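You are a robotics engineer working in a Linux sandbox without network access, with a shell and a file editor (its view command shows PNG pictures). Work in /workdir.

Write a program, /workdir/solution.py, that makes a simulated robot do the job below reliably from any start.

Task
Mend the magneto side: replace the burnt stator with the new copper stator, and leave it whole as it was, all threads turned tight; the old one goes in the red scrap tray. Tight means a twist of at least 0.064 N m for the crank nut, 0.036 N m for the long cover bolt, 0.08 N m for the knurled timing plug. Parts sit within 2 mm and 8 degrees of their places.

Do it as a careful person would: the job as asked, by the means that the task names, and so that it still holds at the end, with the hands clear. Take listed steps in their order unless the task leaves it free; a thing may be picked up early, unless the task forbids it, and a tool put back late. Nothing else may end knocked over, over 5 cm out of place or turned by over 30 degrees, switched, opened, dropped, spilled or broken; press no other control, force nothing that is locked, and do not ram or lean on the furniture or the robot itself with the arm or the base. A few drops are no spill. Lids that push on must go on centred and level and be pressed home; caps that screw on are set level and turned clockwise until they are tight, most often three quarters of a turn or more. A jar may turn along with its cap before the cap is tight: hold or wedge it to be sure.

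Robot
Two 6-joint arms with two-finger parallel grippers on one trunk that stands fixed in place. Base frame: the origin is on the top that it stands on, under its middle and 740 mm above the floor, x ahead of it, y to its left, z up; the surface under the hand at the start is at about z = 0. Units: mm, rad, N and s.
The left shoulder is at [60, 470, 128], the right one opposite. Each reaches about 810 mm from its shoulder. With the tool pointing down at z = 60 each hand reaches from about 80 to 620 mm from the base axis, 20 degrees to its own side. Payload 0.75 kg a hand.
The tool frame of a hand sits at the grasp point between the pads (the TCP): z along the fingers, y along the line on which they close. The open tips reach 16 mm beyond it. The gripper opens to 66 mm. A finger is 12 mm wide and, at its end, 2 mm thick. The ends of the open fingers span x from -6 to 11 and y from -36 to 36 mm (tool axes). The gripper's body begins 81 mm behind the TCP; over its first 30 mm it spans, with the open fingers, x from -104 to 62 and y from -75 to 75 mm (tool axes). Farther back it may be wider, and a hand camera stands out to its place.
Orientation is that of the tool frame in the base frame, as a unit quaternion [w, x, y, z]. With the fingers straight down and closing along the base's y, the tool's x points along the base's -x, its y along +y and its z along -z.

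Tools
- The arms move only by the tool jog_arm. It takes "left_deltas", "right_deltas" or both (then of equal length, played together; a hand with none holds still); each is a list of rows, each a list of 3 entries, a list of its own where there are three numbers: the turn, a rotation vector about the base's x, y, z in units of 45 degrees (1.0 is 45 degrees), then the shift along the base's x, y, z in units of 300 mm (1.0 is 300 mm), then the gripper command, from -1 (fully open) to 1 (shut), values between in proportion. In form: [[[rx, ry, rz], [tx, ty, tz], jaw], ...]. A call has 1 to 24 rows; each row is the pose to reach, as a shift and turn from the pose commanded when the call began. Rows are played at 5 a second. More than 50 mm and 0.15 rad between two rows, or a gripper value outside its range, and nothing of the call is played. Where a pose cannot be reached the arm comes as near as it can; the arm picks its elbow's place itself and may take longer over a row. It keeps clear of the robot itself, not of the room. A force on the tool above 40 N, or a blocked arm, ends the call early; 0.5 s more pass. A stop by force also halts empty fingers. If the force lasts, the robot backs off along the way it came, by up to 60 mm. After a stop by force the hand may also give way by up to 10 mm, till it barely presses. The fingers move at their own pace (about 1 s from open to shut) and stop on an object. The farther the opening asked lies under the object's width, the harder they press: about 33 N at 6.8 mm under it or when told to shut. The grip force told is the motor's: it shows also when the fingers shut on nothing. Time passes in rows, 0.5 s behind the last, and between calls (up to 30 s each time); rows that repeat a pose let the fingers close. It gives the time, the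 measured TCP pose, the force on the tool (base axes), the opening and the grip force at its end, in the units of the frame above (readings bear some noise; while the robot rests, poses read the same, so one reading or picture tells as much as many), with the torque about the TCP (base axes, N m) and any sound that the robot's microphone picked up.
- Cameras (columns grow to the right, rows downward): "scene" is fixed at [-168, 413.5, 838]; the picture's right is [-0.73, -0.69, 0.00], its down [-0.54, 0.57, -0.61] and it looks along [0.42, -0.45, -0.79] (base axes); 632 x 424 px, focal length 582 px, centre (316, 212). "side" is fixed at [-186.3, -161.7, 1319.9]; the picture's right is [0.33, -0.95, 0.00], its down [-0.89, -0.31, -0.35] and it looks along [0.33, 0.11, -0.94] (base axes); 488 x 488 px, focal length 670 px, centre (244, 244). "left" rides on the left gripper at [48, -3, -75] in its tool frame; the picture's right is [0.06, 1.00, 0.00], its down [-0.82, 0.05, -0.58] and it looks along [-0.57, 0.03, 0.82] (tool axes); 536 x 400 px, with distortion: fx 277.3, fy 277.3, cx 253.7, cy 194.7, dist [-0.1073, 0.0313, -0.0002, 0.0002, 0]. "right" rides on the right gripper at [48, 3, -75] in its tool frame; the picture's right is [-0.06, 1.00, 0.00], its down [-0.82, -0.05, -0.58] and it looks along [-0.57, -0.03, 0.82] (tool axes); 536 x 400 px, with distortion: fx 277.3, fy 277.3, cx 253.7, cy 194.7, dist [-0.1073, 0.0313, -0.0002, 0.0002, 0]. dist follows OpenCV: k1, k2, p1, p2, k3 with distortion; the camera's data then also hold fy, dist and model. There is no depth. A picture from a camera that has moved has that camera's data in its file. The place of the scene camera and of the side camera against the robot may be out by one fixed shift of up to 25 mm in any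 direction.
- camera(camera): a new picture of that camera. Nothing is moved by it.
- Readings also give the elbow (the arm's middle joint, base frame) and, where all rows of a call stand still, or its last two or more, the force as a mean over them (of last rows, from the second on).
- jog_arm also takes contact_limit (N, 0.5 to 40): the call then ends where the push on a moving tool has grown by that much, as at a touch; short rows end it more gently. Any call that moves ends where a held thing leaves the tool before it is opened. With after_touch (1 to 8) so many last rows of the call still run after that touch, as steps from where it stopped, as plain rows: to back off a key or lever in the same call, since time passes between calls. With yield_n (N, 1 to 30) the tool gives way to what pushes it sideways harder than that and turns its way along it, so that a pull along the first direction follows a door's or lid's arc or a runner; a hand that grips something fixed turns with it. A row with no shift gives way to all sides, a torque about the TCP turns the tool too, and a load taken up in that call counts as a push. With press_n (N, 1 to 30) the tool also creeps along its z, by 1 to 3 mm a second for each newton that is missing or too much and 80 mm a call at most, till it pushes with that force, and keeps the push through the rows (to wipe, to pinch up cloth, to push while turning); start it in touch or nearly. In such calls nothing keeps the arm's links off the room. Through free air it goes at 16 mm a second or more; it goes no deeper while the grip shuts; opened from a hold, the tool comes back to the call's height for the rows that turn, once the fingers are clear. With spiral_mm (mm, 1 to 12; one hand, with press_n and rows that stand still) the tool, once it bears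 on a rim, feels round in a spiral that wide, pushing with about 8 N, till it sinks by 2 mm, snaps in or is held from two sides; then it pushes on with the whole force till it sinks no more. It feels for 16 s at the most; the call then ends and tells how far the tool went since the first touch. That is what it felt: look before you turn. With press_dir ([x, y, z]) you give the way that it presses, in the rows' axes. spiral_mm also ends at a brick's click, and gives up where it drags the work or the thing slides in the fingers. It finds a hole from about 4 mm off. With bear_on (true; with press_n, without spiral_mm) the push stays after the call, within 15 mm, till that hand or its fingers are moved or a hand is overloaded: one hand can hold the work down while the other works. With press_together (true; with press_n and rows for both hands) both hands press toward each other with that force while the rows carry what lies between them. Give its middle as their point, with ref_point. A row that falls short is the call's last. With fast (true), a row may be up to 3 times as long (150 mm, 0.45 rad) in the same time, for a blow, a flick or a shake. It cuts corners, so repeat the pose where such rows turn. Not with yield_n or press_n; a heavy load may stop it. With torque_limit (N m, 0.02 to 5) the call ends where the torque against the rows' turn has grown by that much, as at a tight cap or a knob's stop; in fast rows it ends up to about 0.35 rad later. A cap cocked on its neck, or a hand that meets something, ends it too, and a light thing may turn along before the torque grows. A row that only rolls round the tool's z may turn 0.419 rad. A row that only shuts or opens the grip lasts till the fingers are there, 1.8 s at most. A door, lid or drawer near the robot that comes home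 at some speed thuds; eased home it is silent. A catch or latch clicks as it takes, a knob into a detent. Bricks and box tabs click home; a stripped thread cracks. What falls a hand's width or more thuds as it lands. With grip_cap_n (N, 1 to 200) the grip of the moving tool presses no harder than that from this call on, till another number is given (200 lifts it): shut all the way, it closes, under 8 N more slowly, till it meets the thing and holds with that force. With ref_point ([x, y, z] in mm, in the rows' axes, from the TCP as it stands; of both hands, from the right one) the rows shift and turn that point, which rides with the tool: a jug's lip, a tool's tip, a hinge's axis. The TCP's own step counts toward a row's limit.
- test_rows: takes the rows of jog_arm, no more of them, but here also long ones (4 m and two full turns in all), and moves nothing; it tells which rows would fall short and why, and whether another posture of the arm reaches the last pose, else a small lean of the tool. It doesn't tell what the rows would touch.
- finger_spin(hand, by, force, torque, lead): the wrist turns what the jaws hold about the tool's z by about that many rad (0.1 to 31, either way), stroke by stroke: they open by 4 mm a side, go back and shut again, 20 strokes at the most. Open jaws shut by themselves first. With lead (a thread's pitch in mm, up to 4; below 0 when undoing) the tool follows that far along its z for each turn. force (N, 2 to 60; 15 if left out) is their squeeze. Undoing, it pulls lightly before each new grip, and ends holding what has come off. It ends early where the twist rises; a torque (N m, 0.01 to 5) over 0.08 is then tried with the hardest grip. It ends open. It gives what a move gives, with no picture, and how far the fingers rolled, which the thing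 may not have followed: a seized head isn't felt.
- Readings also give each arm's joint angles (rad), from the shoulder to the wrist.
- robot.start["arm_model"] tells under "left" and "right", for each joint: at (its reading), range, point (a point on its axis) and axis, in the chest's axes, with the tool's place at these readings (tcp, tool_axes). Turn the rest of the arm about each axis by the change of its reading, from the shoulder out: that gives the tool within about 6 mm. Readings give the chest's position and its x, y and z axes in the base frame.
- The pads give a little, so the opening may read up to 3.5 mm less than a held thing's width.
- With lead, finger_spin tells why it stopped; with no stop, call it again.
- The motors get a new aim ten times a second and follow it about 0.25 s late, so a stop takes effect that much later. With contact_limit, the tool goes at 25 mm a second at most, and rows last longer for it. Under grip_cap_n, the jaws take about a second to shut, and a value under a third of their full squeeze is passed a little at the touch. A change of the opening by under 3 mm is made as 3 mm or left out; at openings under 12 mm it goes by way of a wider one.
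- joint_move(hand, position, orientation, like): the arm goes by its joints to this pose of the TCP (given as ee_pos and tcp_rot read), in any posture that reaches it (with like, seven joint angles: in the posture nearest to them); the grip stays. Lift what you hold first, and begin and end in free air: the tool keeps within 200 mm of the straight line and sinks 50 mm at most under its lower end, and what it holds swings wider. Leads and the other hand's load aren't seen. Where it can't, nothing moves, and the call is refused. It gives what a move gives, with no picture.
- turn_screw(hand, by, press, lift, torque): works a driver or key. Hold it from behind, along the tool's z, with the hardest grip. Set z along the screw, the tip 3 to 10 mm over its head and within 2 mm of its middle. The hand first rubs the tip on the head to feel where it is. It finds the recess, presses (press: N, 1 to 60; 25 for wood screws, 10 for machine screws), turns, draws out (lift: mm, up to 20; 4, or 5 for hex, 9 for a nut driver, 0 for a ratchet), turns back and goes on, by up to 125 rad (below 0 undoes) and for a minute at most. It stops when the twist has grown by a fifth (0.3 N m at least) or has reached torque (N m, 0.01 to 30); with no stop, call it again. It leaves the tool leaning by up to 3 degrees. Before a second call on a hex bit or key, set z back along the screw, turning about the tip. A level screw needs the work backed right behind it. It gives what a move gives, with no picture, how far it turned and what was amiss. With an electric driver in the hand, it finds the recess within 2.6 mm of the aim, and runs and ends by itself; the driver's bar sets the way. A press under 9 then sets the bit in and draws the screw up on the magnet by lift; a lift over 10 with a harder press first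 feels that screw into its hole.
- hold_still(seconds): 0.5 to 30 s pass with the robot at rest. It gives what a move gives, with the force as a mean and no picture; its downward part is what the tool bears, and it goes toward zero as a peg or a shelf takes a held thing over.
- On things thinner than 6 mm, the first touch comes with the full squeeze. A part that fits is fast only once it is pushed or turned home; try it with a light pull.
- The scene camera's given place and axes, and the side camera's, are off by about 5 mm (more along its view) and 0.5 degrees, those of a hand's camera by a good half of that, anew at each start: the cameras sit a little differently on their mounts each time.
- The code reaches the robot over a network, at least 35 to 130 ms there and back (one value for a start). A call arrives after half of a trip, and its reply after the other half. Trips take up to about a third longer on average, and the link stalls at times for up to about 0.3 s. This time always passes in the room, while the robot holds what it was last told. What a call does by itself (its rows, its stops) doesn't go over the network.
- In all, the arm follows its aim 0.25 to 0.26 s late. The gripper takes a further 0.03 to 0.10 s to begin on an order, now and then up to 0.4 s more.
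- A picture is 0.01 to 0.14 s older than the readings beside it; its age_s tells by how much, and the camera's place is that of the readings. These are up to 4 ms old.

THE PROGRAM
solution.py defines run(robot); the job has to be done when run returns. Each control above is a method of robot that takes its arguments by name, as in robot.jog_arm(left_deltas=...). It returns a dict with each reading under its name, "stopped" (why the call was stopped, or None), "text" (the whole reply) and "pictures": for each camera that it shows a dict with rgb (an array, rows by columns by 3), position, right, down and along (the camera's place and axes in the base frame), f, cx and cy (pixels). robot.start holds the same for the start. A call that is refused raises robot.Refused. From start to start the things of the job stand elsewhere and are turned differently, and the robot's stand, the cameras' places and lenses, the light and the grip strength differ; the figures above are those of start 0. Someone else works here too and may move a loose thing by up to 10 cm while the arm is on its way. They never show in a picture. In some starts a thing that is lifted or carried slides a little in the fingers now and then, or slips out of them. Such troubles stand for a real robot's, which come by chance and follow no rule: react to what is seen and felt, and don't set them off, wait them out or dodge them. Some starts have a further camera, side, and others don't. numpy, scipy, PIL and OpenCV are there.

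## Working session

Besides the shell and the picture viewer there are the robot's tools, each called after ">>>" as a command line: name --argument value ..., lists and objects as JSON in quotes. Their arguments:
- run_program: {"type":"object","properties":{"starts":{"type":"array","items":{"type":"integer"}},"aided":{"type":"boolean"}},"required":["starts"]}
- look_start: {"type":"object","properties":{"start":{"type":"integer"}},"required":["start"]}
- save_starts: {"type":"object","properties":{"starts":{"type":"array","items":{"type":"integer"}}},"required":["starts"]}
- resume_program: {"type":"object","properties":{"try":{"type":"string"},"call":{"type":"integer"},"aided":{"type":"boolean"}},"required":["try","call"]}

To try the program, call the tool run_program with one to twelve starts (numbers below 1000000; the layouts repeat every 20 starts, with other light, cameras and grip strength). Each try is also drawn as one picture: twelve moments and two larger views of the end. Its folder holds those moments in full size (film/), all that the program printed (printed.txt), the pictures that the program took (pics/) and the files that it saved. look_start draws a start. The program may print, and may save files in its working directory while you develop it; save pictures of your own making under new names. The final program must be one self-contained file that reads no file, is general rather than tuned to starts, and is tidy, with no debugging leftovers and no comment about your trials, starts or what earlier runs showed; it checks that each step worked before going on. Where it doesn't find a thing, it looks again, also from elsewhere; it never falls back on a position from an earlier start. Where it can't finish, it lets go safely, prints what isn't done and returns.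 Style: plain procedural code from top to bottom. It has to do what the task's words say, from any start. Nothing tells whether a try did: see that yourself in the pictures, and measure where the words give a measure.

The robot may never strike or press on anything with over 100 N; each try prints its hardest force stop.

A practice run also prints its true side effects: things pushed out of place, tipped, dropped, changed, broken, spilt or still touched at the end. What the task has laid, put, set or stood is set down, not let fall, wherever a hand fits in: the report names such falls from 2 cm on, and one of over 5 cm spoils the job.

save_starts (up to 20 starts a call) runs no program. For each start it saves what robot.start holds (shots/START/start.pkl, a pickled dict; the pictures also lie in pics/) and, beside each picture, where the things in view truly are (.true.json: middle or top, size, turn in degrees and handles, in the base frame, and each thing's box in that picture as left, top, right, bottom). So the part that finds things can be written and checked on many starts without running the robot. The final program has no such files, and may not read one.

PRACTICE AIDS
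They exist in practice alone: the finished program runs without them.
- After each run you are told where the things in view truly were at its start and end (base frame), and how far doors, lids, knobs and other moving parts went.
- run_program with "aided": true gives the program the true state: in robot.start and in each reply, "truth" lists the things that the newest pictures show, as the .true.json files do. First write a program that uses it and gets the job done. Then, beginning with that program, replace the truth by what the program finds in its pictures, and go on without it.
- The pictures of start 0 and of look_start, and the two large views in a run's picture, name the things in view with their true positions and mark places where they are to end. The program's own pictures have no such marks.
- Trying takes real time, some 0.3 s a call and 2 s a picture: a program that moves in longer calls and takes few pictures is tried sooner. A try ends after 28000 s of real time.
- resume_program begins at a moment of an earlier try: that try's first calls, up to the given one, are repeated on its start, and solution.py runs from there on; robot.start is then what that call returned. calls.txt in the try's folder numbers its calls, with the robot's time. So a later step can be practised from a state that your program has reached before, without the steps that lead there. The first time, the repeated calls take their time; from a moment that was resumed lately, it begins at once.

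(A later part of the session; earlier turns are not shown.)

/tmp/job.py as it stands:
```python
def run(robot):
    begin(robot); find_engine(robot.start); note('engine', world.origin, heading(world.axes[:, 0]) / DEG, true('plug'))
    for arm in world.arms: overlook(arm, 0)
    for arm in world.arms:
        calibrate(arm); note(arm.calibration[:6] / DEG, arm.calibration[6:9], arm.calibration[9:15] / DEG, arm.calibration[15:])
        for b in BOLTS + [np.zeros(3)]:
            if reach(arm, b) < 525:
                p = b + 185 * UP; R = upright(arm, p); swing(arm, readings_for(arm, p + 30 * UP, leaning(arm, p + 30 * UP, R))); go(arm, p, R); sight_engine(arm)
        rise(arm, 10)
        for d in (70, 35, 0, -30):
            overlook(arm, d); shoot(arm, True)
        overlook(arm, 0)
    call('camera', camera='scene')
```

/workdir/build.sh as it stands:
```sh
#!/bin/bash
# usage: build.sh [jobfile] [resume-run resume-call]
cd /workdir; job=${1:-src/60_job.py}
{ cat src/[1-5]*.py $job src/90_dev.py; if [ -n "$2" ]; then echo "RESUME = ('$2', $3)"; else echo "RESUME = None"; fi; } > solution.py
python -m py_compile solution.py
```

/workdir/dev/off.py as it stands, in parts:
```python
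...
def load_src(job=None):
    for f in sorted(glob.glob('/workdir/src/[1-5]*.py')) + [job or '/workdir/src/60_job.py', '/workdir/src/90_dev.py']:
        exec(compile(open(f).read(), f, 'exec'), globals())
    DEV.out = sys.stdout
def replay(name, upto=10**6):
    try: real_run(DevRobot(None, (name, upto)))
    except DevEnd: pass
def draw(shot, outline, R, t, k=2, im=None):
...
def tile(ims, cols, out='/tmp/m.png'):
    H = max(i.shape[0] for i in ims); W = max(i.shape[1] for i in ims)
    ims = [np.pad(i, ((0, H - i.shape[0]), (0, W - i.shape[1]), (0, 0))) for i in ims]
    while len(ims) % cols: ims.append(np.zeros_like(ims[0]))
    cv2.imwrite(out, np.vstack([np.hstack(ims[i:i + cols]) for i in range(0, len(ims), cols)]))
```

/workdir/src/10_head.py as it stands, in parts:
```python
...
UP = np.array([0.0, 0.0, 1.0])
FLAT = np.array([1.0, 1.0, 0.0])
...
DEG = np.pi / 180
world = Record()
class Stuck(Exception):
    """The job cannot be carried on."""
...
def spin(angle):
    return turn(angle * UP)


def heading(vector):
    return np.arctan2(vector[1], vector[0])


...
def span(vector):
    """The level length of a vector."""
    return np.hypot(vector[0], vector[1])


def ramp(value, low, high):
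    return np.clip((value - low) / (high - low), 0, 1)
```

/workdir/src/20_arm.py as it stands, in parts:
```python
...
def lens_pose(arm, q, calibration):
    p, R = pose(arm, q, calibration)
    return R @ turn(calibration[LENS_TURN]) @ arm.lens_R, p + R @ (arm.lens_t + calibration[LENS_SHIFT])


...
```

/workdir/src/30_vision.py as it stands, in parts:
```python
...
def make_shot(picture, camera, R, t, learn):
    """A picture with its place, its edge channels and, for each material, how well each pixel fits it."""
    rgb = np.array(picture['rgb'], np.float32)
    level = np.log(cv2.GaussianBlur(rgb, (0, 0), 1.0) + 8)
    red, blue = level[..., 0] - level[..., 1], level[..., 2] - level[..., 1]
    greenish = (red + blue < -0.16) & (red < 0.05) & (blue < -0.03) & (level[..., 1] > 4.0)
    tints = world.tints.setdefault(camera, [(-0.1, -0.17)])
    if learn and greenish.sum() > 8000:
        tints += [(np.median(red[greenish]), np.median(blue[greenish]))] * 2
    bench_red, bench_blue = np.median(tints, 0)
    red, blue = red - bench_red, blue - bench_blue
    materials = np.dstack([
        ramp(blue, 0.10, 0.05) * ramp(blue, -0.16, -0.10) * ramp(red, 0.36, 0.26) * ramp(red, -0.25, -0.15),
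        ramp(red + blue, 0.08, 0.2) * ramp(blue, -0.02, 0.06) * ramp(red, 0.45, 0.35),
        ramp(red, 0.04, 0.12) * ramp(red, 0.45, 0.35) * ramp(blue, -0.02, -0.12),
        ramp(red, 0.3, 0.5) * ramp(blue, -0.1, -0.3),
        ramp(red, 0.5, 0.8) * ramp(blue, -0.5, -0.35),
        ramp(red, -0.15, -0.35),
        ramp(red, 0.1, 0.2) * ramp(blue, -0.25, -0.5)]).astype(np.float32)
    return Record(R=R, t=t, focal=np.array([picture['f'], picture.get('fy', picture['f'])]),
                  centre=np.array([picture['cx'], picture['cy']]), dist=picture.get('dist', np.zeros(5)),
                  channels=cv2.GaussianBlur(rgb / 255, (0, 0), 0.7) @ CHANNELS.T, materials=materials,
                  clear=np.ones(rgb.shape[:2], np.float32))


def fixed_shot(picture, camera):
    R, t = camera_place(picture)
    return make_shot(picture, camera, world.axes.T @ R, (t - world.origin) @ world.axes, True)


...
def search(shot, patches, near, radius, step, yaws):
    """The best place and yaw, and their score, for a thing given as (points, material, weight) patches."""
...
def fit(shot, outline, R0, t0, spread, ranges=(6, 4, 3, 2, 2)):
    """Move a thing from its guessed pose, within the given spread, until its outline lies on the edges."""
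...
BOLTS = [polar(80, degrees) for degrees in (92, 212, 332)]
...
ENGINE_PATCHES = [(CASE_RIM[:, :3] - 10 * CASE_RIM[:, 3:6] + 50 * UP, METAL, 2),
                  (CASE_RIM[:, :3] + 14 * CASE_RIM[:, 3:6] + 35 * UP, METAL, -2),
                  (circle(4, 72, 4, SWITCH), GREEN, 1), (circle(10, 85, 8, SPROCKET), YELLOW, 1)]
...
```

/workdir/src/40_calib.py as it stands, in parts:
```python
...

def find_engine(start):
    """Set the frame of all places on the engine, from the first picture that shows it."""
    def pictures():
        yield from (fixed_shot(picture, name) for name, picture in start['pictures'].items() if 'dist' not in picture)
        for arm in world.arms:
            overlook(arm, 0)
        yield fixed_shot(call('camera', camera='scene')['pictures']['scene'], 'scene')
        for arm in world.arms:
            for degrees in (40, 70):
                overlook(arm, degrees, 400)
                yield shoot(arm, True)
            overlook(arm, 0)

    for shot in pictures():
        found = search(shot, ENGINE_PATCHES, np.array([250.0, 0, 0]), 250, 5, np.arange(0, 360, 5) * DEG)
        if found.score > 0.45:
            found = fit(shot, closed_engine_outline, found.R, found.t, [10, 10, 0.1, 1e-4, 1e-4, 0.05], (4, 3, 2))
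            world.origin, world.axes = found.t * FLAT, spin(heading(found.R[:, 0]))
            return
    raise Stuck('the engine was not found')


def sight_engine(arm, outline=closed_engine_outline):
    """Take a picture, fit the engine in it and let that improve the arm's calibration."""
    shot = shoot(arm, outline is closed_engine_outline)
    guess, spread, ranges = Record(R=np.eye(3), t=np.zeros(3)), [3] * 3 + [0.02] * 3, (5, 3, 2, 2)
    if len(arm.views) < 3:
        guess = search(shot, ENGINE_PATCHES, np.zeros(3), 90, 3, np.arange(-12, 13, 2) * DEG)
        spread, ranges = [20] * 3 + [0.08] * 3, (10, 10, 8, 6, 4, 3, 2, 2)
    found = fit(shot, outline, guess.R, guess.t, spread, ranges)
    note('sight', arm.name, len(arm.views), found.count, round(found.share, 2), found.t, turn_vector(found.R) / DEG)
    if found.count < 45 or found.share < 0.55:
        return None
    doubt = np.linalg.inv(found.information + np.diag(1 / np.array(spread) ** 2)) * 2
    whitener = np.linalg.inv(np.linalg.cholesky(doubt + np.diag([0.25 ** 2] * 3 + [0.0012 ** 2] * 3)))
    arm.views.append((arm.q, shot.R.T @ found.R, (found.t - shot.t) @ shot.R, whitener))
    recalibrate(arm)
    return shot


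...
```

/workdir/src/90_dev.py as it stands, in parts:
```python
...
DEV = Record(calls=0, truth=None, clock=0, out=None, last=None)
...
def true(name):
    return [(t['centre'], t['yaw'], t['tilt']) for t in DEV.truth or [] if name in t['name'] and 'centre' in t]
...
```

```bash
cd /workdir; python - <<'E'
s=open('src/30_vision.py').read()
s=s.replace("ramp(red + blue, 0.08, 0.2) * ramp(blue, -0.02, 0.06) * ramp(red, 0.45, 0.35)","ramp(red + blue, 0.06, 0.15) * ramp(blue, -0.08, -0.02) * ramp(red, 0.45, 0.35)")
open('src/30_vision.py','w').write(s)
E
cat > /tmp/w/t3.py <<'E'
exec(open('/workdir/dev/off.py').read()); load_src('/tmp/job.py')
for s in range(20):
    st=pickle.load(open(f'/workdir/shots/{s}/start.pkl','rb'))
    tr=json.load(open(f'/workdir/shots/{s}/pics/000_scene.true.json'))
    tr=tr if isinstance(tr,list) else tr['things']
    c=np.array([t for t in tr if 'plug' in t['name']][0]['centre'])*FLAT
    out=[]
    for cam in ('scene','side'):
        world.tints={}; world.origin,world.axes=np.zeros(3),np.eye(3)
        sh=fixed_shot(st['pictures'][cam],cam); t0=time.time()
        f=search(sh, ENGINE_PATCHES, np.array([250.0, 0, 0]), 250, 5, np.arange(0, 360, 3) * DEG)
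        g=max((fit(sh, closed_engine_outline, spin(d*DEG)@f.R, f.t+spin(d*DEG)@f.R@[0,60,0]-f.R@[0,60,0], [10, 10, 15, 0.01, 0.01, 0.05], (6,4, 3, 2,2)) for d in (-4,0,4)),key=lambda g:g.count)
        out+=[cam,'%.2f'%f.score,f.t-c,round(heading(f.R[:,0])/DEG),'|',g.t-c,round(heading(g.R[:,0])/DEG,1),g.count,'%.2f'%g.share,'%.1fs'%(time.time()-t0)]
    print(s,*out)
E
python /tmp/w/t3.py
```

```text
0 scene 0.47 [  0. -10.   0.] 3 | [-3.53  2.51 24.35] -0.1 264 0.96 0.2s side 0.50 [-5. 10.  0.] 3 | [-4.48  8.01 14.68] 0.1 265 0.94 0.2s
1 scene 0.50 [ -5. -15.   0.] 3 | [-7.28 -1.26 19.14] -0.2 217 0.90 0.2s side 0.55 [-10.   5.   0.] 3 | [-5.06  3.26 13.07] -0.2 281 0.94 0.2s
2 scene 0.22 [ 10. -10.   0.] 3 | [ 6.73  7.08 23.93] -0.3 236 0.94 0.2s side 0.56 [5. 5. 0.] 0 | [ 3.25  4.41 13.41] -0.1 285 0.96 0.2s
3 scene 0.43 [ 10. -30.   0.] 3 | [ 1.91 -4.92 27.74] 0.4 231 0.95 0.2s side 0.62 [0. 5. 0.] 3 | [ 3.94  2.49 17.58] -0.1 299 0.96 0.2s
4 scene 0.47 [  0. -20.   0.] 3 | [  0.99 -13.11  17.52] -0.5 236 0.96 0.2s side 0.62 [ 0. -5.  0.] 0 | [-5.24 -7.41 24.17] 0.3 285 0.92 0.2s
5 scene 0.35 [-10.  10.   0.] 3 | [-4.27  7.91  5.57] -0.0 248 0.90 0.2s side 0.46 [10.  0.  0.] 3 | [ 8.53  4.86 20.16] 0.3 285 0.95 0.2s
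6 scene 0.40 [  0. -15.   0.] 3 | [  2.33 -11.06  14.13] 0.0 242 0.89 0.2s side 0.55 [0. 0. 0.] 0 | [-3.35  2.75  9.  ] -0.4 280 0.96 0.2s
7 scene 0.53 [ 0. -5.  0.] 0 | [ 1.08 -7.73  3.44] -0.1 234 0.94 0.1s side 0.58 [-5.  5.  0.] 3 | [-3.59  6.8  11.79] -0.0 286 0.92 0.2s
8 scene 0.51 [-10.   0.   0.] 3 | [-6.41 -3.39 10.83] 0.7 249 0.93 0.2s side 0.62 [ 10. -10.   0.] -3 | [ 0.2  -4.86 23.52] 0.2 288 0.92 0.2s
9 scene 0.33 [ 15. -25.   0.] 0 | [  6.21 -10.56  23.89] 0.1 249 0.93 0.2s side 0.40 [ 0. -5.  0.] 3 | [ 4.71 -3.59 19.21] 0.1 280 0.91 0.2s
10 scene 0.46 [-5. 10.  0.] 3 | [-0.71  5.57 14.85] -0.4 267 0.97 0.2s side 0.48 [  0. -15.   0.] 0 | [-5.41 -7.34 16.31] -0.2 285 0.95 0.2s
11 scene 0.50 [ 5. -5.  0.] 3 | [ 4.99 -2.05 14.01] 0.0 242 0.93 0.2s side 0.65 [5. 0. 0.] 0 | [2.62 1.38 9.77] 0.2 312 0.96 0.2s
12 scene 0.18 [-20.   0.   0.] 9 | [-1.74  4.25  1.76] 1.5 174 0.64 0.2s side 0.56 [-5. -5.  0.] 3 | [-3.45 -1.09 19.59] 0.2 284 0.93 0.2s
13 scene 0.44 [ -5. -15.   0.] 3 | [-4.25 -7.51 11.84] -0.2 237 0.93 0.2s side 0.58 [ 0. 10.  0.] 3 | [ 1.89  7.83 16.27] -0.0 295 0.93 0.2s
14 scene 0.36 [-10.   0.   0.] 0 | [-9.52  1.61  5.56] -0.1 260 0.94 0.2s side 0.50 [5. 0. 0.] 3 | [ 3.96 -3.54 14.96] 0.3 275 0.95 0.2s
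15 scene 0.44 [ -5. -10.   0.] 3 | [-3.68  0.65 15.49] -0.4 230 0.93 0.1s side 0.45 [0. 5. 0.] 3 | [ 1.89  6.63 23.37] 0.1 277 0.91 0.1s
16 scene 0.41 [-20.   5.   0.] 3 | [-15.31   5.48   7.11] 0.3 252 0.93 0.1s side 0.52 [ 0. -5.  0.] 0 | [-0.15 -1.52 25.81] -0.2 312 0.97 0.1s
17 scene 0.35 [ -5. -10.   0.] 3 | [-7.11  2.2  17.82] -0.0 223 0.92 0.1s side 0.48 [0. 0. 0.] 0 | [-3.32  0.18  9.8 ] -0.2 300 0.97 0.1s
18 scene 0.52 [  5. -10.   0.] 0 | [-1.52  0.05 17.04] 0.3 243 0.95 0.1s side 0.54 [-10.   0.   0.] 3 | [-5.7  -3.46 17.3 ] -0.2 313 0.92 0.1s
19 scene 0.43 [0. 5. 0.] 3 | [-1.81 14.56 16.21] -0.1 232 0.94 0.1s side 0.61 [0. 0. 0.] 3 | [ 3.55  2.51 30.15] 0.2 313 0.96 0.1s
```

```bash
cd /workdir; python - <<'E'
s=open('src/40_calib.py').read()
a=s.index("    for shot in pictures():\n"); b=s.index("    raise Stuck('the engine was not found')")
s=s[:a]+'''    for shot in pictures():
        found = engine_in(shot, np.array([250.0, 0, 0]), 250, np.arange(0, 360, 3))
        if found.share > 0.75 and found.count > 100:
            world.origin, world.axes = found.t * FLAT, spin(heading(found.R[:, 0]))
            return
'''+s[b:]
s=s.replace('''def find_engine(start):''','''def engine_in(shot, near, radius, yaws):
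    """The closed engine in a picture whose own place is known only roughly."""
    guess = search(shot, ENGINE_PATCHES, near, radius, 4, yaws * DEG)
    scale = shot.focal[0] / np.linalg.norm(shot.t - guess.t)
    spread, ranges = [15, 15, 15] + [0.01 if scale < 0.85 else 0.06] * 2 + [0.06], (8, 6, 4, 3, 2, 2)
    fits = [fit(shot, closed_engine_outline, spin(degrees * DEG) @ guess.R, guess.t + z * UP, spread, ranges)
            for degrees in (-4, 0, 4) for z in (0, 10)]
    return max(fits, key=lambda found: found.count)


def find_engine(start):''')
s=s.replace('''    guess, spread, ranges = Record(R=np.eye(3), t=np.zeros(3)), [3] * 3 + [0.02] * 3, (5, 3, 2, 2)
    if len(arm.views) < 3:
        guess = search(shot, ENGINE_PATCHES, np.zeros(3), 90, 3, np.arange(-12, 13, 2) * DEG)
        spread, ranges = [20] * 3 + [0.08] * 3, (10, 10, 8, 6, 4, 3, 2, 2)
    found = fit(shot, outline, guess.R, guess.t, spread, ranges)
''','''    guess, spread = Record(R=np.eye(3), t=np.zeros(3)), [5] * 3 + [0.03] * 3
    if len(arm.views) < 4:
        guess = engine_in(shot, np.zeros(3), 90, np.arange(-12, 13, 2))
    found = fit(shot, outline, guess.R, guess.t, spread, (5, 3, 2, 2))
''')
open('src/40_calib.py','w').write(s)
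E
./build.sh /tmp/job.py
```

```text
(no output)
```

>>> run_program --starts '[1,5,12]' --aided true

```text
start 1: the program ran to its end; ended at 101 s after 87 calls; force stops 0; side effects: none; picture: runs/033_start1/film.png
truly, at the start (base frame, mm): small sprocket middle [270.0, -72.0, 69.0], turned -90.0 degrees; domed magneto cover middle [244.0, 69.0, 94.0], turned -90.0 degrees; neutral switch middle [200.0, -65.0, 64.0], turned -90.0 degrees; copper stator middle [101.0, -218.0, 8.0], turned -178.0 degrees; sprocket collar middle [270.0, -72.0, 81.0], turned -90.0 degrees; long cover bolt middle [316.0, 22.0, 88.0], turned -90.0 degrees; long cover bolt middle [242.0, 140.0, 88.0], turned -90.0 degrees; long cover bolt middle [177.0, 18.0, 88.0], turned -90.0 degrees; knurled timing plug middle [245.0, 60.0, 130.0], turned -90.0 degrees; mag scrap top [315.0, 306.0, 4.0], turned -82.0 degrees; red scrap tray middle [315.0, 306.0, 11.0], turned -82.0 degrees; leaflet middle [475.0, -77.0, 133.0], turned -83.0 degrees
truly, at the end (base frame, mm): small sprocket middle [270.0, -72.0, 69.0], turned -90.0 degrees; domed magneto cover middle [244.0, 69.0, 94.0], turned -90.0 degrees; neutral switch middle [200.0, -65.0, 64.0], turned -90.0 degrees; copper stator middle [101.0, -218.0, 8.0], turned -178.0 degrees; sprocket collar middle [270.0, -72.0, 81.0], turned -90.0 degrees; long cover bolt middle [316.0, 22.0, 88.0], turned -90.0 degrees; long cover bolt middle [242.0, 140.0, 88.0], turned -90.0 degrees; long cover bolt middle [177.0, 18.0, 88.0], turned -90.0 degrees; knurled timing plug middle [245.0, 60.0, 130.0], turned -90.0 degrees; mag scrap top [315.0, 306.0, 4.0], turned -82.0 degrees; red scrap tray middle [315.0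, 306.0, 11.0], turned -82.0 degrees

start 5: the program ran to its end; ended at 103 s after 90 calls; force stops 0; side effects: none; picture: runs/033_start5/film.png
truly, at the start (base frame, mm): small sprocket middle [270.0, -72.0, 69.0], turned -90.0 degrees; domed magneto cover middle [244.0, 69.0, 94.0], turned -90.0 degrees; neutral switch middle [200.0, -65.0, 64.0], turned -90.0 degrees; copper stator middle [102.0, -146.0, 8.0], turned 169.0 degrees; sprocket collar middle [270.0, -72.0, 81.0], turned -90.0 degrees; long cover bolt middle [316.0, 22.0, 88.0], turned -90.0 degrees; long cover bolt middle [242.0, 140.0, 88.0], turned -90.0 degrees; long cover bolt middle [177.0, 18.0, 88.0], turned -90.0 degrees; knurled timing plug middle [245.0, 60.0, 130.0], turned -90.0 degrees; mag scrap top [214.0, 325.0, 4.0], turned -75.0 degrees; leaflet middle [459.0, 62.0, 133.0], turned -93.0 degrees; red scrap tray middle [214.0, 325.0, 11.0], turned -75.0 degrees
truly, at the end (base frame, mm): small sprocket middle [270.0, -72.0, 69.0], turned -90.0 degrees; domed magneto cover middle [244.0, 69.0, 94.0], turned -90.0 degrees; neutral switch middle [200.0, -65.0, 64.0], turned -90.0 degrees; copper stator middle [102.0, -146.0, 8.0], turned 169.0 degrees; sprocket collar middle [270.0, -72.0, 81.0], turned -90.0 degrees; long cover bolt middle [316.0, 22.0, 88.0], turned -90.0 degrees; long cover bolt middle [242.0, 140.0, 88.0], turned -90.0 degrees; long cover bolt middle [177.0, 18.0, 88.0], turned -90.0 degrees; knurled timing plug middle [245.0, 60.0, 130.0], turned -90.0 degrees; mag scrap top [214.0, 325.0, 4.0], turned -75.0 degrees; red scrap tray middle [214.0, 325.0, 11.0], turned -75.0 degrees

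start 12: the program ran to its end; ended at 83 s after 77 calls; force stops 0; side effects: none; picture: runs/033_start12/film.png
truly, at the start (base frame, mm): small sprocket middle [270.0, -172.0, 69.0], turned -90.0 degrees; domed magneto cover middle [244.0, -31.0, 94.0], turned -90.0 degrees; neutral switch middle [200.0, -165.0, 64.0], turned -90.0 degrees; copper stator middle [77.0, -273.0, 8.0], turned -135.0 degrees; sprocket collar middle [270.0, -172.0, 81.0], turned -90.0 degrees; long cover bolt middle [316.0, -78.0, 88.0], turned -90.0 degrees; long cover bolt middle [242.0, 40.0, 88.0], turned -90.0 degrees; long cover bolt middle [177.0, -82.0, 88.0], turned -90.0 degrees; knurled timing plug middle [245.0, -40.0, 130.0], turned -90.0 degrees; mag scrap top [218.0, 167.0, 4.0], turned -70.0 degrees; red scrap tray middle [218.0, 167.0, 11.0], turned -70.0 degrees; leaflet middle [543.0, -57.0, 133.0], turned -95.0 degrees
truly, at the end (base frame, mm): small sprocket middle [270.0, -172.0, 69.0], turned -90.0 degrees; domed magneto cover middle [244.0, -31.0, 94.0], turned -90.0 degrees; neutral switch middle [200.0, -165.0, 64.0], turned -90.0 degrees; copper stator middle [77.0, -273.0, 8.0], turned -135.0 degrees; sprocket collar middle [270.0, -172.0, 81.0], turned -90.0 degrees; long cover bolt middle [316.0, -78.0, 88.0], turned -90.0 degrees; long cover bolt middle [242.0, 40.0, 88.0], turned -90.0 degrees; long cover bolt middle [177.0, -82.0, 88.0], turned -90.0 degrees; knurled timing plug middle [245.0, -40.0, 130.0], turned -90.0 degrees; mag scrap top [218.0, 167.0, 4.0], turned -70.0 degrees; red scrap tray middle [218.0, 167.0, 11.0], turned -70.0 degrees
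```

```bash
cd /workdir; for s in 1 5 12; do cat runs/033_start$s/log.txt; done; ls runs/033_start1 runs/033_start1/pics | head -60
```

```text
[2 2] engine [237.66  58.89   0.  ] -0.24878313509465458 [([245.0, 60.0, 130.0], -90.0, 0)]
[6 7] sight left 0 150 0.68 [-11.69  17.5  -10.63] [-0.1   3.49  1.83]
[8 9] sight left 1 179 0.96 [0.1  3.13 8.84] [ 1.36  0.83 -0.66]
[10 11] sight left 2 36 0.26 [ 1.37 19.32 -0.63] [ 2.39 -2.32 -5.3 ]
[12 14] sight left 2 146 0.97 [ 0.62  0.41 -0.2 ] [ 0.09  0.64 -0.04]
[14 17] sight left 3 146 0.78 [ 0.99 -1.97  1.45] [ 0.25  0.24 -0.11]
[16 19] sight left 4 198 0.9 [-0.04 -0.87  0.04] [ 0.09  0.22 -0.18]
[18 21] sight left 5 136 0.92 [ 0.2  -0.23  0.02] [-0.02 -0.15 -0.1 ]
[18 21] fingers left 6 [-0.08  0.27  1.41] [0.01 0.03 0.06]
[18 21] [ 1.22  0.37 -0.03 -3.6  -3.18 -0.71] [-0.99 -2.4  -2.57] [-0.05  0.3   0.03  0.08  0.02  0.33] [17.26  3.13 -0.53]
[21 26] sight left 6 132 0.85 [-0.17 -0.24  0.06] [-0.08  0.11  0.01]
[29 36] sight left 7 132 0.93 [-0.39 -0.31  0.38] [ 0.05  0.07 -0.04]
[37 46] sight left 8 118 0.9 [ 0.02 -0.32 -0.41] [-0.14  0.29 -0.12]
[43 53] sight left 9 155 0.88 [-0.05 -0.24 -0.38] [-0.03  0.11 -0.08]
[55 65] sight right 0 206 0.95 [-3.48 25.15  4.78] [2.9  0.66 0.05]
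[57 67] sight right 1 158 0.89 [ 0.45 -1.13 -0.74] [ 0.16 -0.1  -0.02]
[59 69] sight right 2 170 0.93 [-0.49  1.45  0.74] [0.19 0.27 0.08]
[61 72] sight right 3 70 0.48 [-3.95  2.17  5.3 ] [ 0.92 -1.39  1.88]
[63 74] sight right 3 143 0.91 [ 0.86  0.38 -0.1 ] [-0.05  0.09 -0.12]
[65 76] sight right 4 148 0.92 [-0.73  0.65 -0.06] [ 0.16 -0.14 -0.07]
[67 78] sight right 5 157 0.89 [0.19 0.12 0.19] [ 0.06 -0.12 -0.1 ]
[67 78] fingers right 6 [ 0.22  0.74 -0.2 ] [0.02 0.02 0.08]
[67 78] [ 1.13 -0.1   0.1  -1.87  2.6   0.67] [ 0.98  1.26 -2.37] [-0.09 -0.03 -0.    0.02 -0.16 -0.11] [-6.95  0.95 -1.73]
[76 92] sight right 6 127 0.89 [-0.16 -1.03 -0.34] [-0.22 -0.28  0.04]
[2 2] engine [240.71  67.9    0.  ] -0.012025949741278831 [([245.0, 60.0, 130.0], -90.0, 0)]
[6 7] sight left 0 208 0.91 [ -1.57 -22.34   5.56] [-2.    0.36  0.66]
[8 9] sight left 1 189 0.92 [ 1.84 -1.58 -0.49] [-0.04 -0.12  0.07]
[10 11] sight left 2 39 0.28 [ 0.3  19.35  1.29] [-0.71 -1.33 -3.26]
[12 14] sight left 2 150 0.95 [ 0.13 -0.51  0.38] [ 0.03 -0.07 -0.02]
[14 16] sight left 3 154 0.81 [-0.73 -0.29  0.29] [-0.16 -0.13  0.07]
[16 18] sight left 4 189 0.88 [ 0.15 -0.14 -0.34] [-0.17  0.03 -0.17]
[18 20] sight left 5 131 0.9 [-0.72 -0.28 -0.06] [ 0.    0.08 -0.02]
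[18 20] fingers left 6 [0.13 0.12 0.28] [0.02 0.03 0.04]
[18 20] [ 0.01  0.4   0.06 -0.9   1.29 -0.86] [0.46 1.78 0.8 ] [-0.   -0.   -0.01  0.12 -0.22  0.16] [ 1.69 -6.99 -1.2 ]
[25 30] sight left 6 136 0.86 [-0.56  0.32  0.18] [-0.04 -0.01 -0.06]
[31 37] sight left 7 149 0.94 [-0.59 -0.7   0.33] [-0.14  0.15 -0.05]
[35 42] sight left 8 129 0.94 [ 0.   -0.17 -0.88] [-0.14  0.29 -0.07]
[40 47] sight left 9 165 0.92 [-0.15 -0.11 -0.17] [-0.02  0.1   0.01]
[52 59] sight right 0 219 0.96 [27.72 -2.14 -3.4 ] [-0.49 -3.39 -2.01]
[54 61] sight right 1 165 0.9 [ 0.81 -1.83 -0.24] [ 0.35 -0.12 -0.02]
[56 63] sight right 2 177 0.97 [-1.4  -1.04 -0.03] [-0.16  0.25 -0.02]
[58 66] sight right 3 69 0.49 [-3.42  2.87 10.91] [ 3.82 -2.24  1.6 ]
[60 68] sight right 3 163 0.94 [ 1.26  1.67 -0.09] [-0.11 -0.01 -0.15]
[62 70] sight right 4 158 0.94 [0.63 0.79 0.48] [ 0.19 -0.24 -0.16]
[64 72] sight right 5 175 0.93 [0.41 0.23 0.43] [ 0.07 -0.15 -0.07]
[64 72] fingers right 6 [-0.03  0.54 -0.35] [0.06 0.02 0.16]
[64 72] [-0.65 -0.48  0.18  3.74  1.01 -1.62] [ 2.75  0.85 -2.45] [ 0.01 -0.03 -0.02 -0.11 -0.13 -0.04] [-4.68 -2.91 -1.78]
[79 93] sight right 6 126 0.84 [ 0.15 -0.34 -0.27] [-0.14 -0.17 -0.01]
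[2 2] engine [230.31 -41.46   0.  ] -0.07896641653694124 [([245.0, -40.0, 130.0], -90.0, 0)]
[6 8] sight left 0 203 0.92 [12.78 17.93 -3.66] [2.2  0.42 0.48]
[8 10] sight left 1 185 0.95 [ 0.73 -3.35 -0.18] [-0.06  0.13  0.02]
[10 12] sight left 2 53 0.35 [ 8.17 -0.22 -2.19] [ -0.25   0.37 -10.05]
[12 14] sight left 2 165 0.9 [ 1.02 -0.21  0.2 ] [-0.2  -0.14  0.02]
[14 16] sight left 3 170 0.89 [0.91 1.51 0.22] [-0.19  0.07  0.13]
[16 18] sight left 4 188 0.9 [ 0.13 -0.89  0.13] [ 0.15 -0.3   0.01]
[18 20] sight left 5 153 0.98 [ 0.26  0.36 -0.33] [-0.   -0.23  0.06]
[18 20] fingers left 6 [-0.15 -0.24 -1.56] [0.02 0.01 0.08]
[18 20] [ 0.67 -0.29 -0.14  0.12 -1.66  0.17] [-1.37  1.83  3.33] [ 0.08 -0.16 -0.01  0.12 -0.4  -0.11] [13.08 -1.15 -0.75]
[23 27] sight left 6 146 0.9 [1.43 0.35 0.54] [ 0.   -0.21  0.04]
[35 38] sight right 0 199 0.96 [ 29.22 -24.99 -10.2 ] [-3.64 -1.86 -0.09]
[37 40] sight right 1 89 0.44 [3.64 4.44 1.7 ] [ 0.6   1.32 -2.11]
[39 42] sight right 1 174 0.95 [4.97 5.07 1.3 ] [-0.29 -0.45 -0.24]
[41 45] sight right 2 137 0.96 [0.94 1.23 0.01] [ 0.15 -0.17 -0.11]
[43 47] sight right 3 154 0.97 [ 0.59 -0.18  0.66] [ 0.07  0.08 -0.1 ]
[45 49] sight right 4 168 0.97 [0.5  0.96 0.28] [ 0.11 -0.26  0.08]
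[47 51] sight right 5 182 0.92 [ 0.16 -0.34 -0.08] [-0.18 -0.06 -0.03]
[47 51] fingers right 6 [0.23 0.32 0.01] [0.04 0.03 0.16]
[47 51] [-0.88 -0.24  0.06  3.4  -2.39 -0.58] [-2.92 -1.67  0.06] [ 0.11  0.07  0.01  0.05 -0.01  0.16] [19.82  5.52 -1.7 ]
[53 60] sight right 6 146 0.94 [ 0.07 -1.32 -0.75] [-0.18 -0.07 -0.05]
[62 71] sight right 7 77 0.87 [ 0.66 -0.17  0.37] [ 0.06 -0.15  0.08]
[66 74] sight right 8 100 0.95 [ 0.17 -0.65 -0.18] [-0.15 -0.08 -0.11]
runs/033_start1:
calls.txt
film
film.png
log.txt
pics
printed.txt
rec.pkl
solution.py

runs/033_start1/pics:
000_left.json
000_left.png
000_right.json
000_right.png
000_scene.json
000_scene.png
000_side.json
000_side.png
007_left.json
007_left.png
009_left.json
009_left.png
011_left.json
011_left.png
014_left.json
014_left.png
016_left.json
016_left.png
018_left.json
018_left.png
021_left.json
021_left.png
025_left.json
025_left.png
035_left.json
035_left.png
044_left.json
044_left.png
052_left.json
052_left.png
055_left.json
055_left.png
057_left.json
057_left.png
060_left.json
060_left.png
062_left.json
062_left.png
066_right.json
066_right.png
068_right.json
068_right.png
070_right.json
070_right.png
073_right.json
073_right.png
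075_right.json
075_right.png
077_right.json
```

View /workdir/runs/033_start1/film.png

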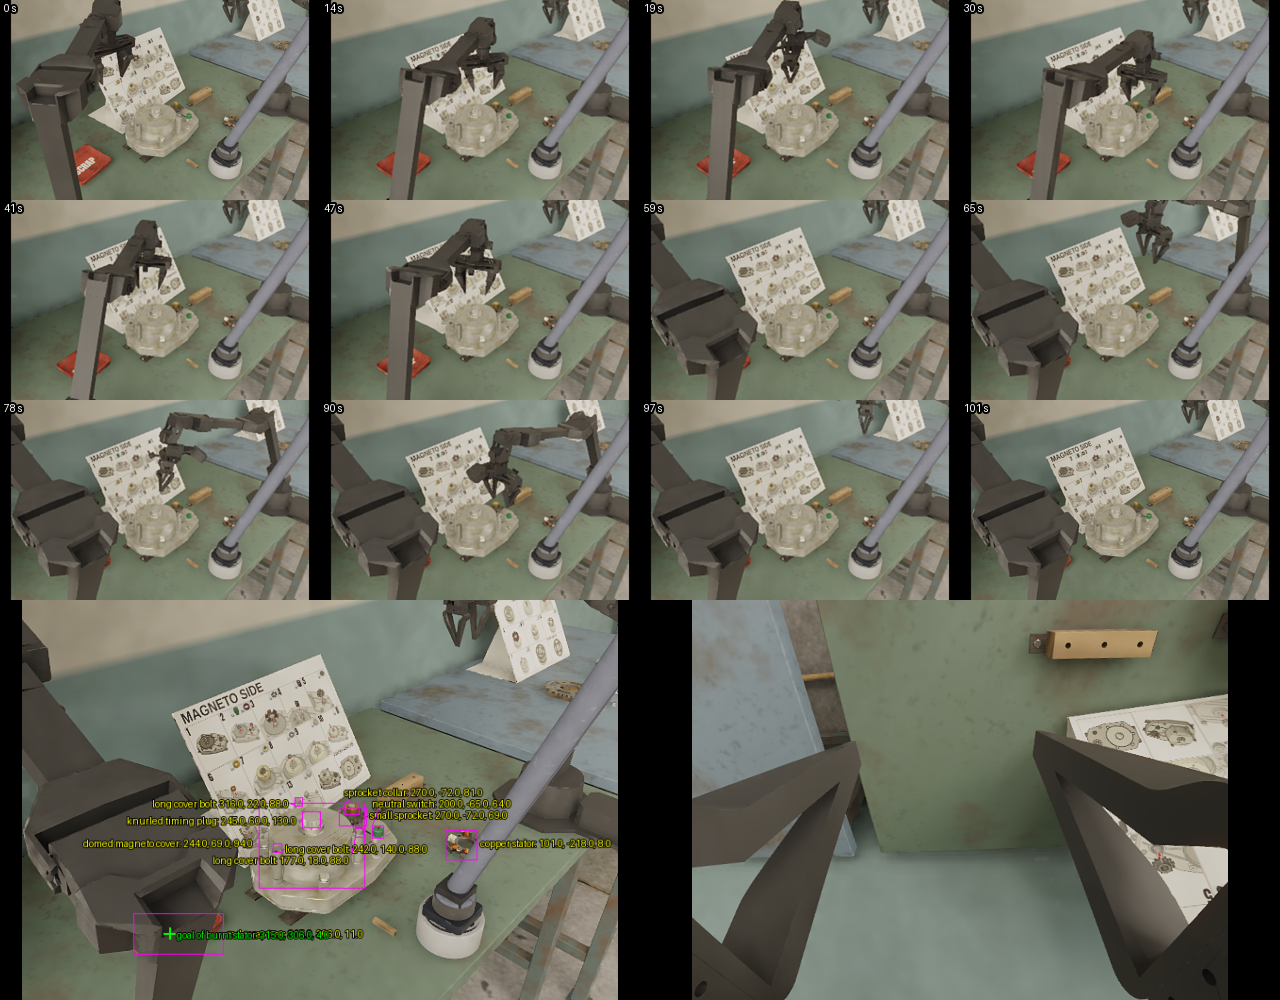

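```bash
cd /workdir; cat > /tmp/w/t4.py <<'E'
exec(open('/workdir/dev/off.py').read()); load_src('/tmp/job.py')
ims=[]; _shoot=shoot
def shoot(arm,learn=False):
    s=_shoot(arm,learn); SH.append((arm,s)); return s
SH=[]
DEV.out=open('/dev/null','w')
replay(sys.argv[1])
for arm,s in SH:
    s.R,s.t=lens_pose(arm,s.q,arm.calibration)
    ims.append(draw(s,closed_engine_outline,np.eye(3),np.zeros(3),1))
tile(ims[:15],3); tile(ims[15:],3,'/tmp/m2.png')
E
python /tmp/w/t4.py 033_start1
```

```text
(no output)
```

View /tmp/m.png

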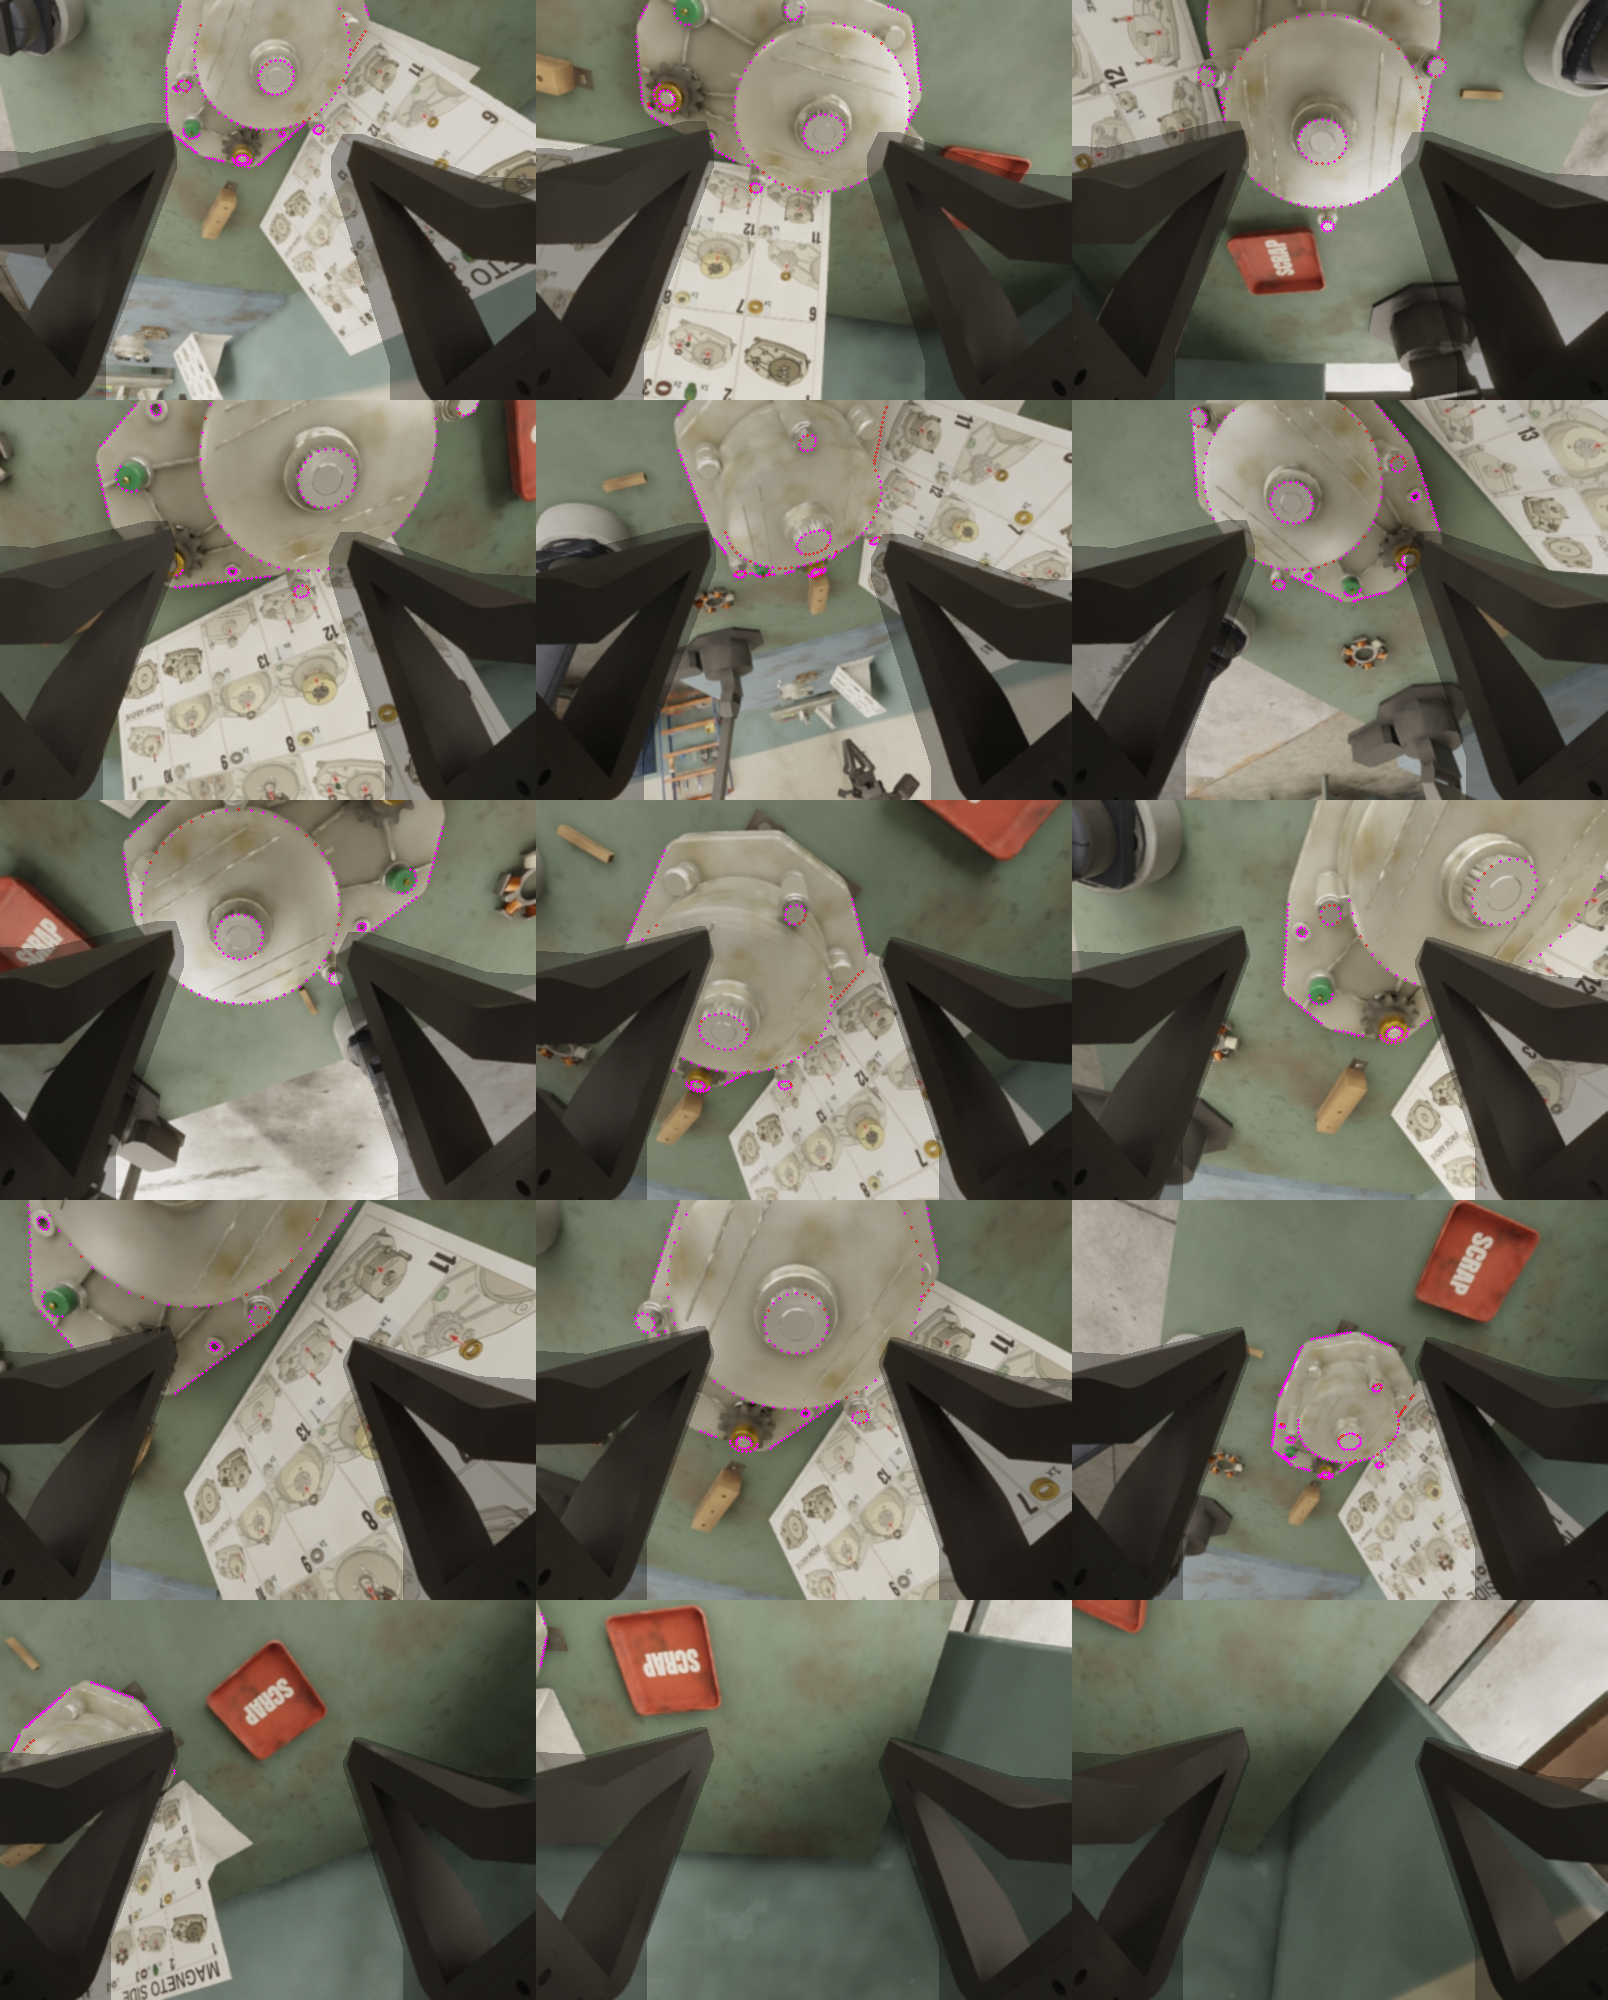

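```bash
cd /workdir; cat > /tmp/w/t5.py <<'E'
exec(open('/workdir/dev/off.py').read()); load_src('/tmp/job.py')
LAY={}
for s in range(20):
    T={}
    for f in glob.glob(f'/workdir/shots/{s}/pics/*.true.json'):
        tr=json.load(open(f)); tr=tr if isinstance(tr,list) else tr['things']
        for t in tr: T[t['name']]=t
    c=np.array(T['knurled timing plug']['centre'])*FLAT; L=T.get('leaflet'); 
    if s==0: print(L)
    l=np.array(L['centre'])*FLAT; a=(L['yaw']+90)*DEG
    pts=np.array([[x,y,z] for x,y,z in ((-104,22,100),(-104,-22,100),(-104,22,150),(-104,-22,150),(32,76,81),(32,-76,81),(-32,76,81),(-32,-76,81),(64,20,70),(64,-20,70))])
    out=[]
    for b,z in [(b,135) for b in BOLTS]+[(np.zeros(3),79)]:
        best=1e9
        for d in range(0,360,5):
            P=(pts@spin(d*DEG).T+c+b+z*UP-l)@spin(a)
            roof=(np.abs(P[:,0])-96*(1-P[:,2]/265))*0.94
            best=min(best,np.maximum(roof,np.abs(P[:,1])-210).min())
        out.append(round(best))
    sl=np.array([60,470,0]); sr=sl*[1,-1,0]
    print(s,c[:2],'leaf',l[:2],round(a/DEG),out,'pole',[round(span(c+b)) for b in BOLTS],'reach',[(round(span(c+b-sl)),round(span(c+b-sr))) for b in BOLTS+[0]],'tray',T['red scrap tray']['centre'][:2],'new',T['copper stator']['centre'][:2])
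E
python /tmp/w/t5.py
```

```text
{'name': 'leaflet', 'centre': [530.0, -85.0, 133.0], 'size': [420.0, 193.0, 265.0], 'yaw': -80.0, 'tilt': 0, 'foot_top_z': [0.0, 265.0], 'box': [-31, 134, 216, 399]}
0 [245.  60.] leaf [530. -85.] 10 [120, 200, 71, 111] pole [280, 178, 316] reach [(377, 637), (467, 501), (515, 555), (450, 561)] tray [314.0, 249.0] new [178.0, -263.0]
1 [245.  60.] leaf [475. -77.] 7 [82, 157, 27, 70] pole [280, 178, 316] reach [(377, 637), (467, 501), (515, 555), (450, 561)] tray [315.0, 306.0] new [101.0, -218.0]
2 [195.  10.] leaf [ 446. -118.] 3 [118, 185, 55, 100] pole [212, 131, 267] reach [(402, 575), (507, 443), (538, 488), (479, 499)] tray [226.0, 229.0] new [107.0, -226.0]
3 [245. -40.] leaf [545. -41.] 6 [165, 238, 108, 151] pole [245, 195, 325] reach [(467, 542), (565, 405), (604, 468), (543, 468)] tray [278.0, 171.0] new [112.0, -219.0]
4 [195.  60.] leaf [489. 123.] 4 [167, 236, 106, 151] pole [238, 128, 267] reach [(356, 624), (457, 492), (493, 534), (432, 547)] tray [188.0, 295.0] new [178.0, -201.0]
5 [245.  60.] leaf [459.  62.] -3 [97, 152, 22, 72] pole [280, 178, 316] reach [(377, 637), (467, 501), (515, 555), (450, 561)] tray [214.0, 325.0] new [102.0, -146.0]
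6 [245. -40.] leaf [ 492. -195.] -3 [136, 191, 61, 110] pole [245, 195, 325] reach [(467, 542), (565, 405), (604, 468), (543, 468)] tray [177.0, 214.0] new [34.0, -192.0]
7 [195. -40.] leaf [ 494. -103.] -1 [176, 235, 105, 153] pole [196, 152, 277] reach [(450, 527), (556, 393), (585, 443), (528, 451)] tray [225.0, 133.0] new [25.0, -202.0]
8 [245.  60.] leaf [498.   0.] 0 [130, 192, 61, 109] pole [280, 178, 316] reach [(377, 637), (467, 501), (515, 555), (450, 561)] tray [311.0, 272.0] new [159.0, -247.0]
9 [195.  60.] leaf [463.  25.] 7 [129, 204, 74, 117] pole [238, 128, 267] reach [(356, 624), (457, 492), (493, 534), (432, 547)] tray [151.0, 307.0] new [34.0, -246.0]
10 [245. -40.] leaf [ 501. -140.] -12 [163, 199, 72, 126] pole [245, 195, 325] reach [(467, 542), (565, 405), (604, 468), (543, 468)] tray [165.0, 220.0] new [198.0, -254.0]
11 [195.  10.] leaf [449.  65.] 4 [129, 198, 68, 113] pole [212, 131, 267] reach [(402, 575), (507, 443), (538, 488), (479, 499)] tray [115.0, 236.0] new [113.0, -267.0]
12 [245. -40.] leaf [543. -57.] -5 [180, 230, 101, 151] pole [245, 195, 325] reach [(467, 542), (565, 405), (604, 468), (543, 468)] tray [218.0, 167.0] new [77.0, -273.0]
13 [195.  10.] leaf [ 444. -108.] 13 [79, 164, 36, 74] pole [212, 131, 267] reach [(402, 575), (507, 443), (538, 488), (479, 499)] tray [283.0, 243.0] new [139.0, -290.0]
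14 [245.  60.] leaf [494.  50.] -4 [132, 185, 55, 105] pole [280, 178, 316] reach [(377, 637), (467, 501), (515, 555), (450, 561)] tray [189.0, 297.0] new [122.0, -194.0]
15 [195.  60.] leaf [402.  12.] 4 [78, 147, 17, 62] pole [238, 128, 267] reach [(356, 624), (457, 492), (493, 534), (432, 547)] tray [223.0, 324.0] new [99.0, -218.0]
16 [245.  60.] leaf [513. -98.] 2 [136, 202, 71, 117] pole [280, 178, 316] reach [(377, 637), (467, 501), (515, 555), (450, 561)] tray [210.0, 274.0] new [61.0, -233.0]Traceback (most recent call last):
  File "/tmp/w/t5.py", line 21, in <module>
    print(s,c[:2],'leaf',l[:2],round(a/DEG),out,'pole',[round(span(c+b)) for b in BOLTS],'reach',[(round(span(c+b-sl)),round(span(c+b-sr))) for b in BOLTS+[0]],'tray',T['red scrap tray']['centre'][:2],'new',T['copper stator']['centre'][:2])
                                                                                                                                                                       ~^^^^^^^^^^^^^^^^^^
KeyError: 'red scrap tray'
```

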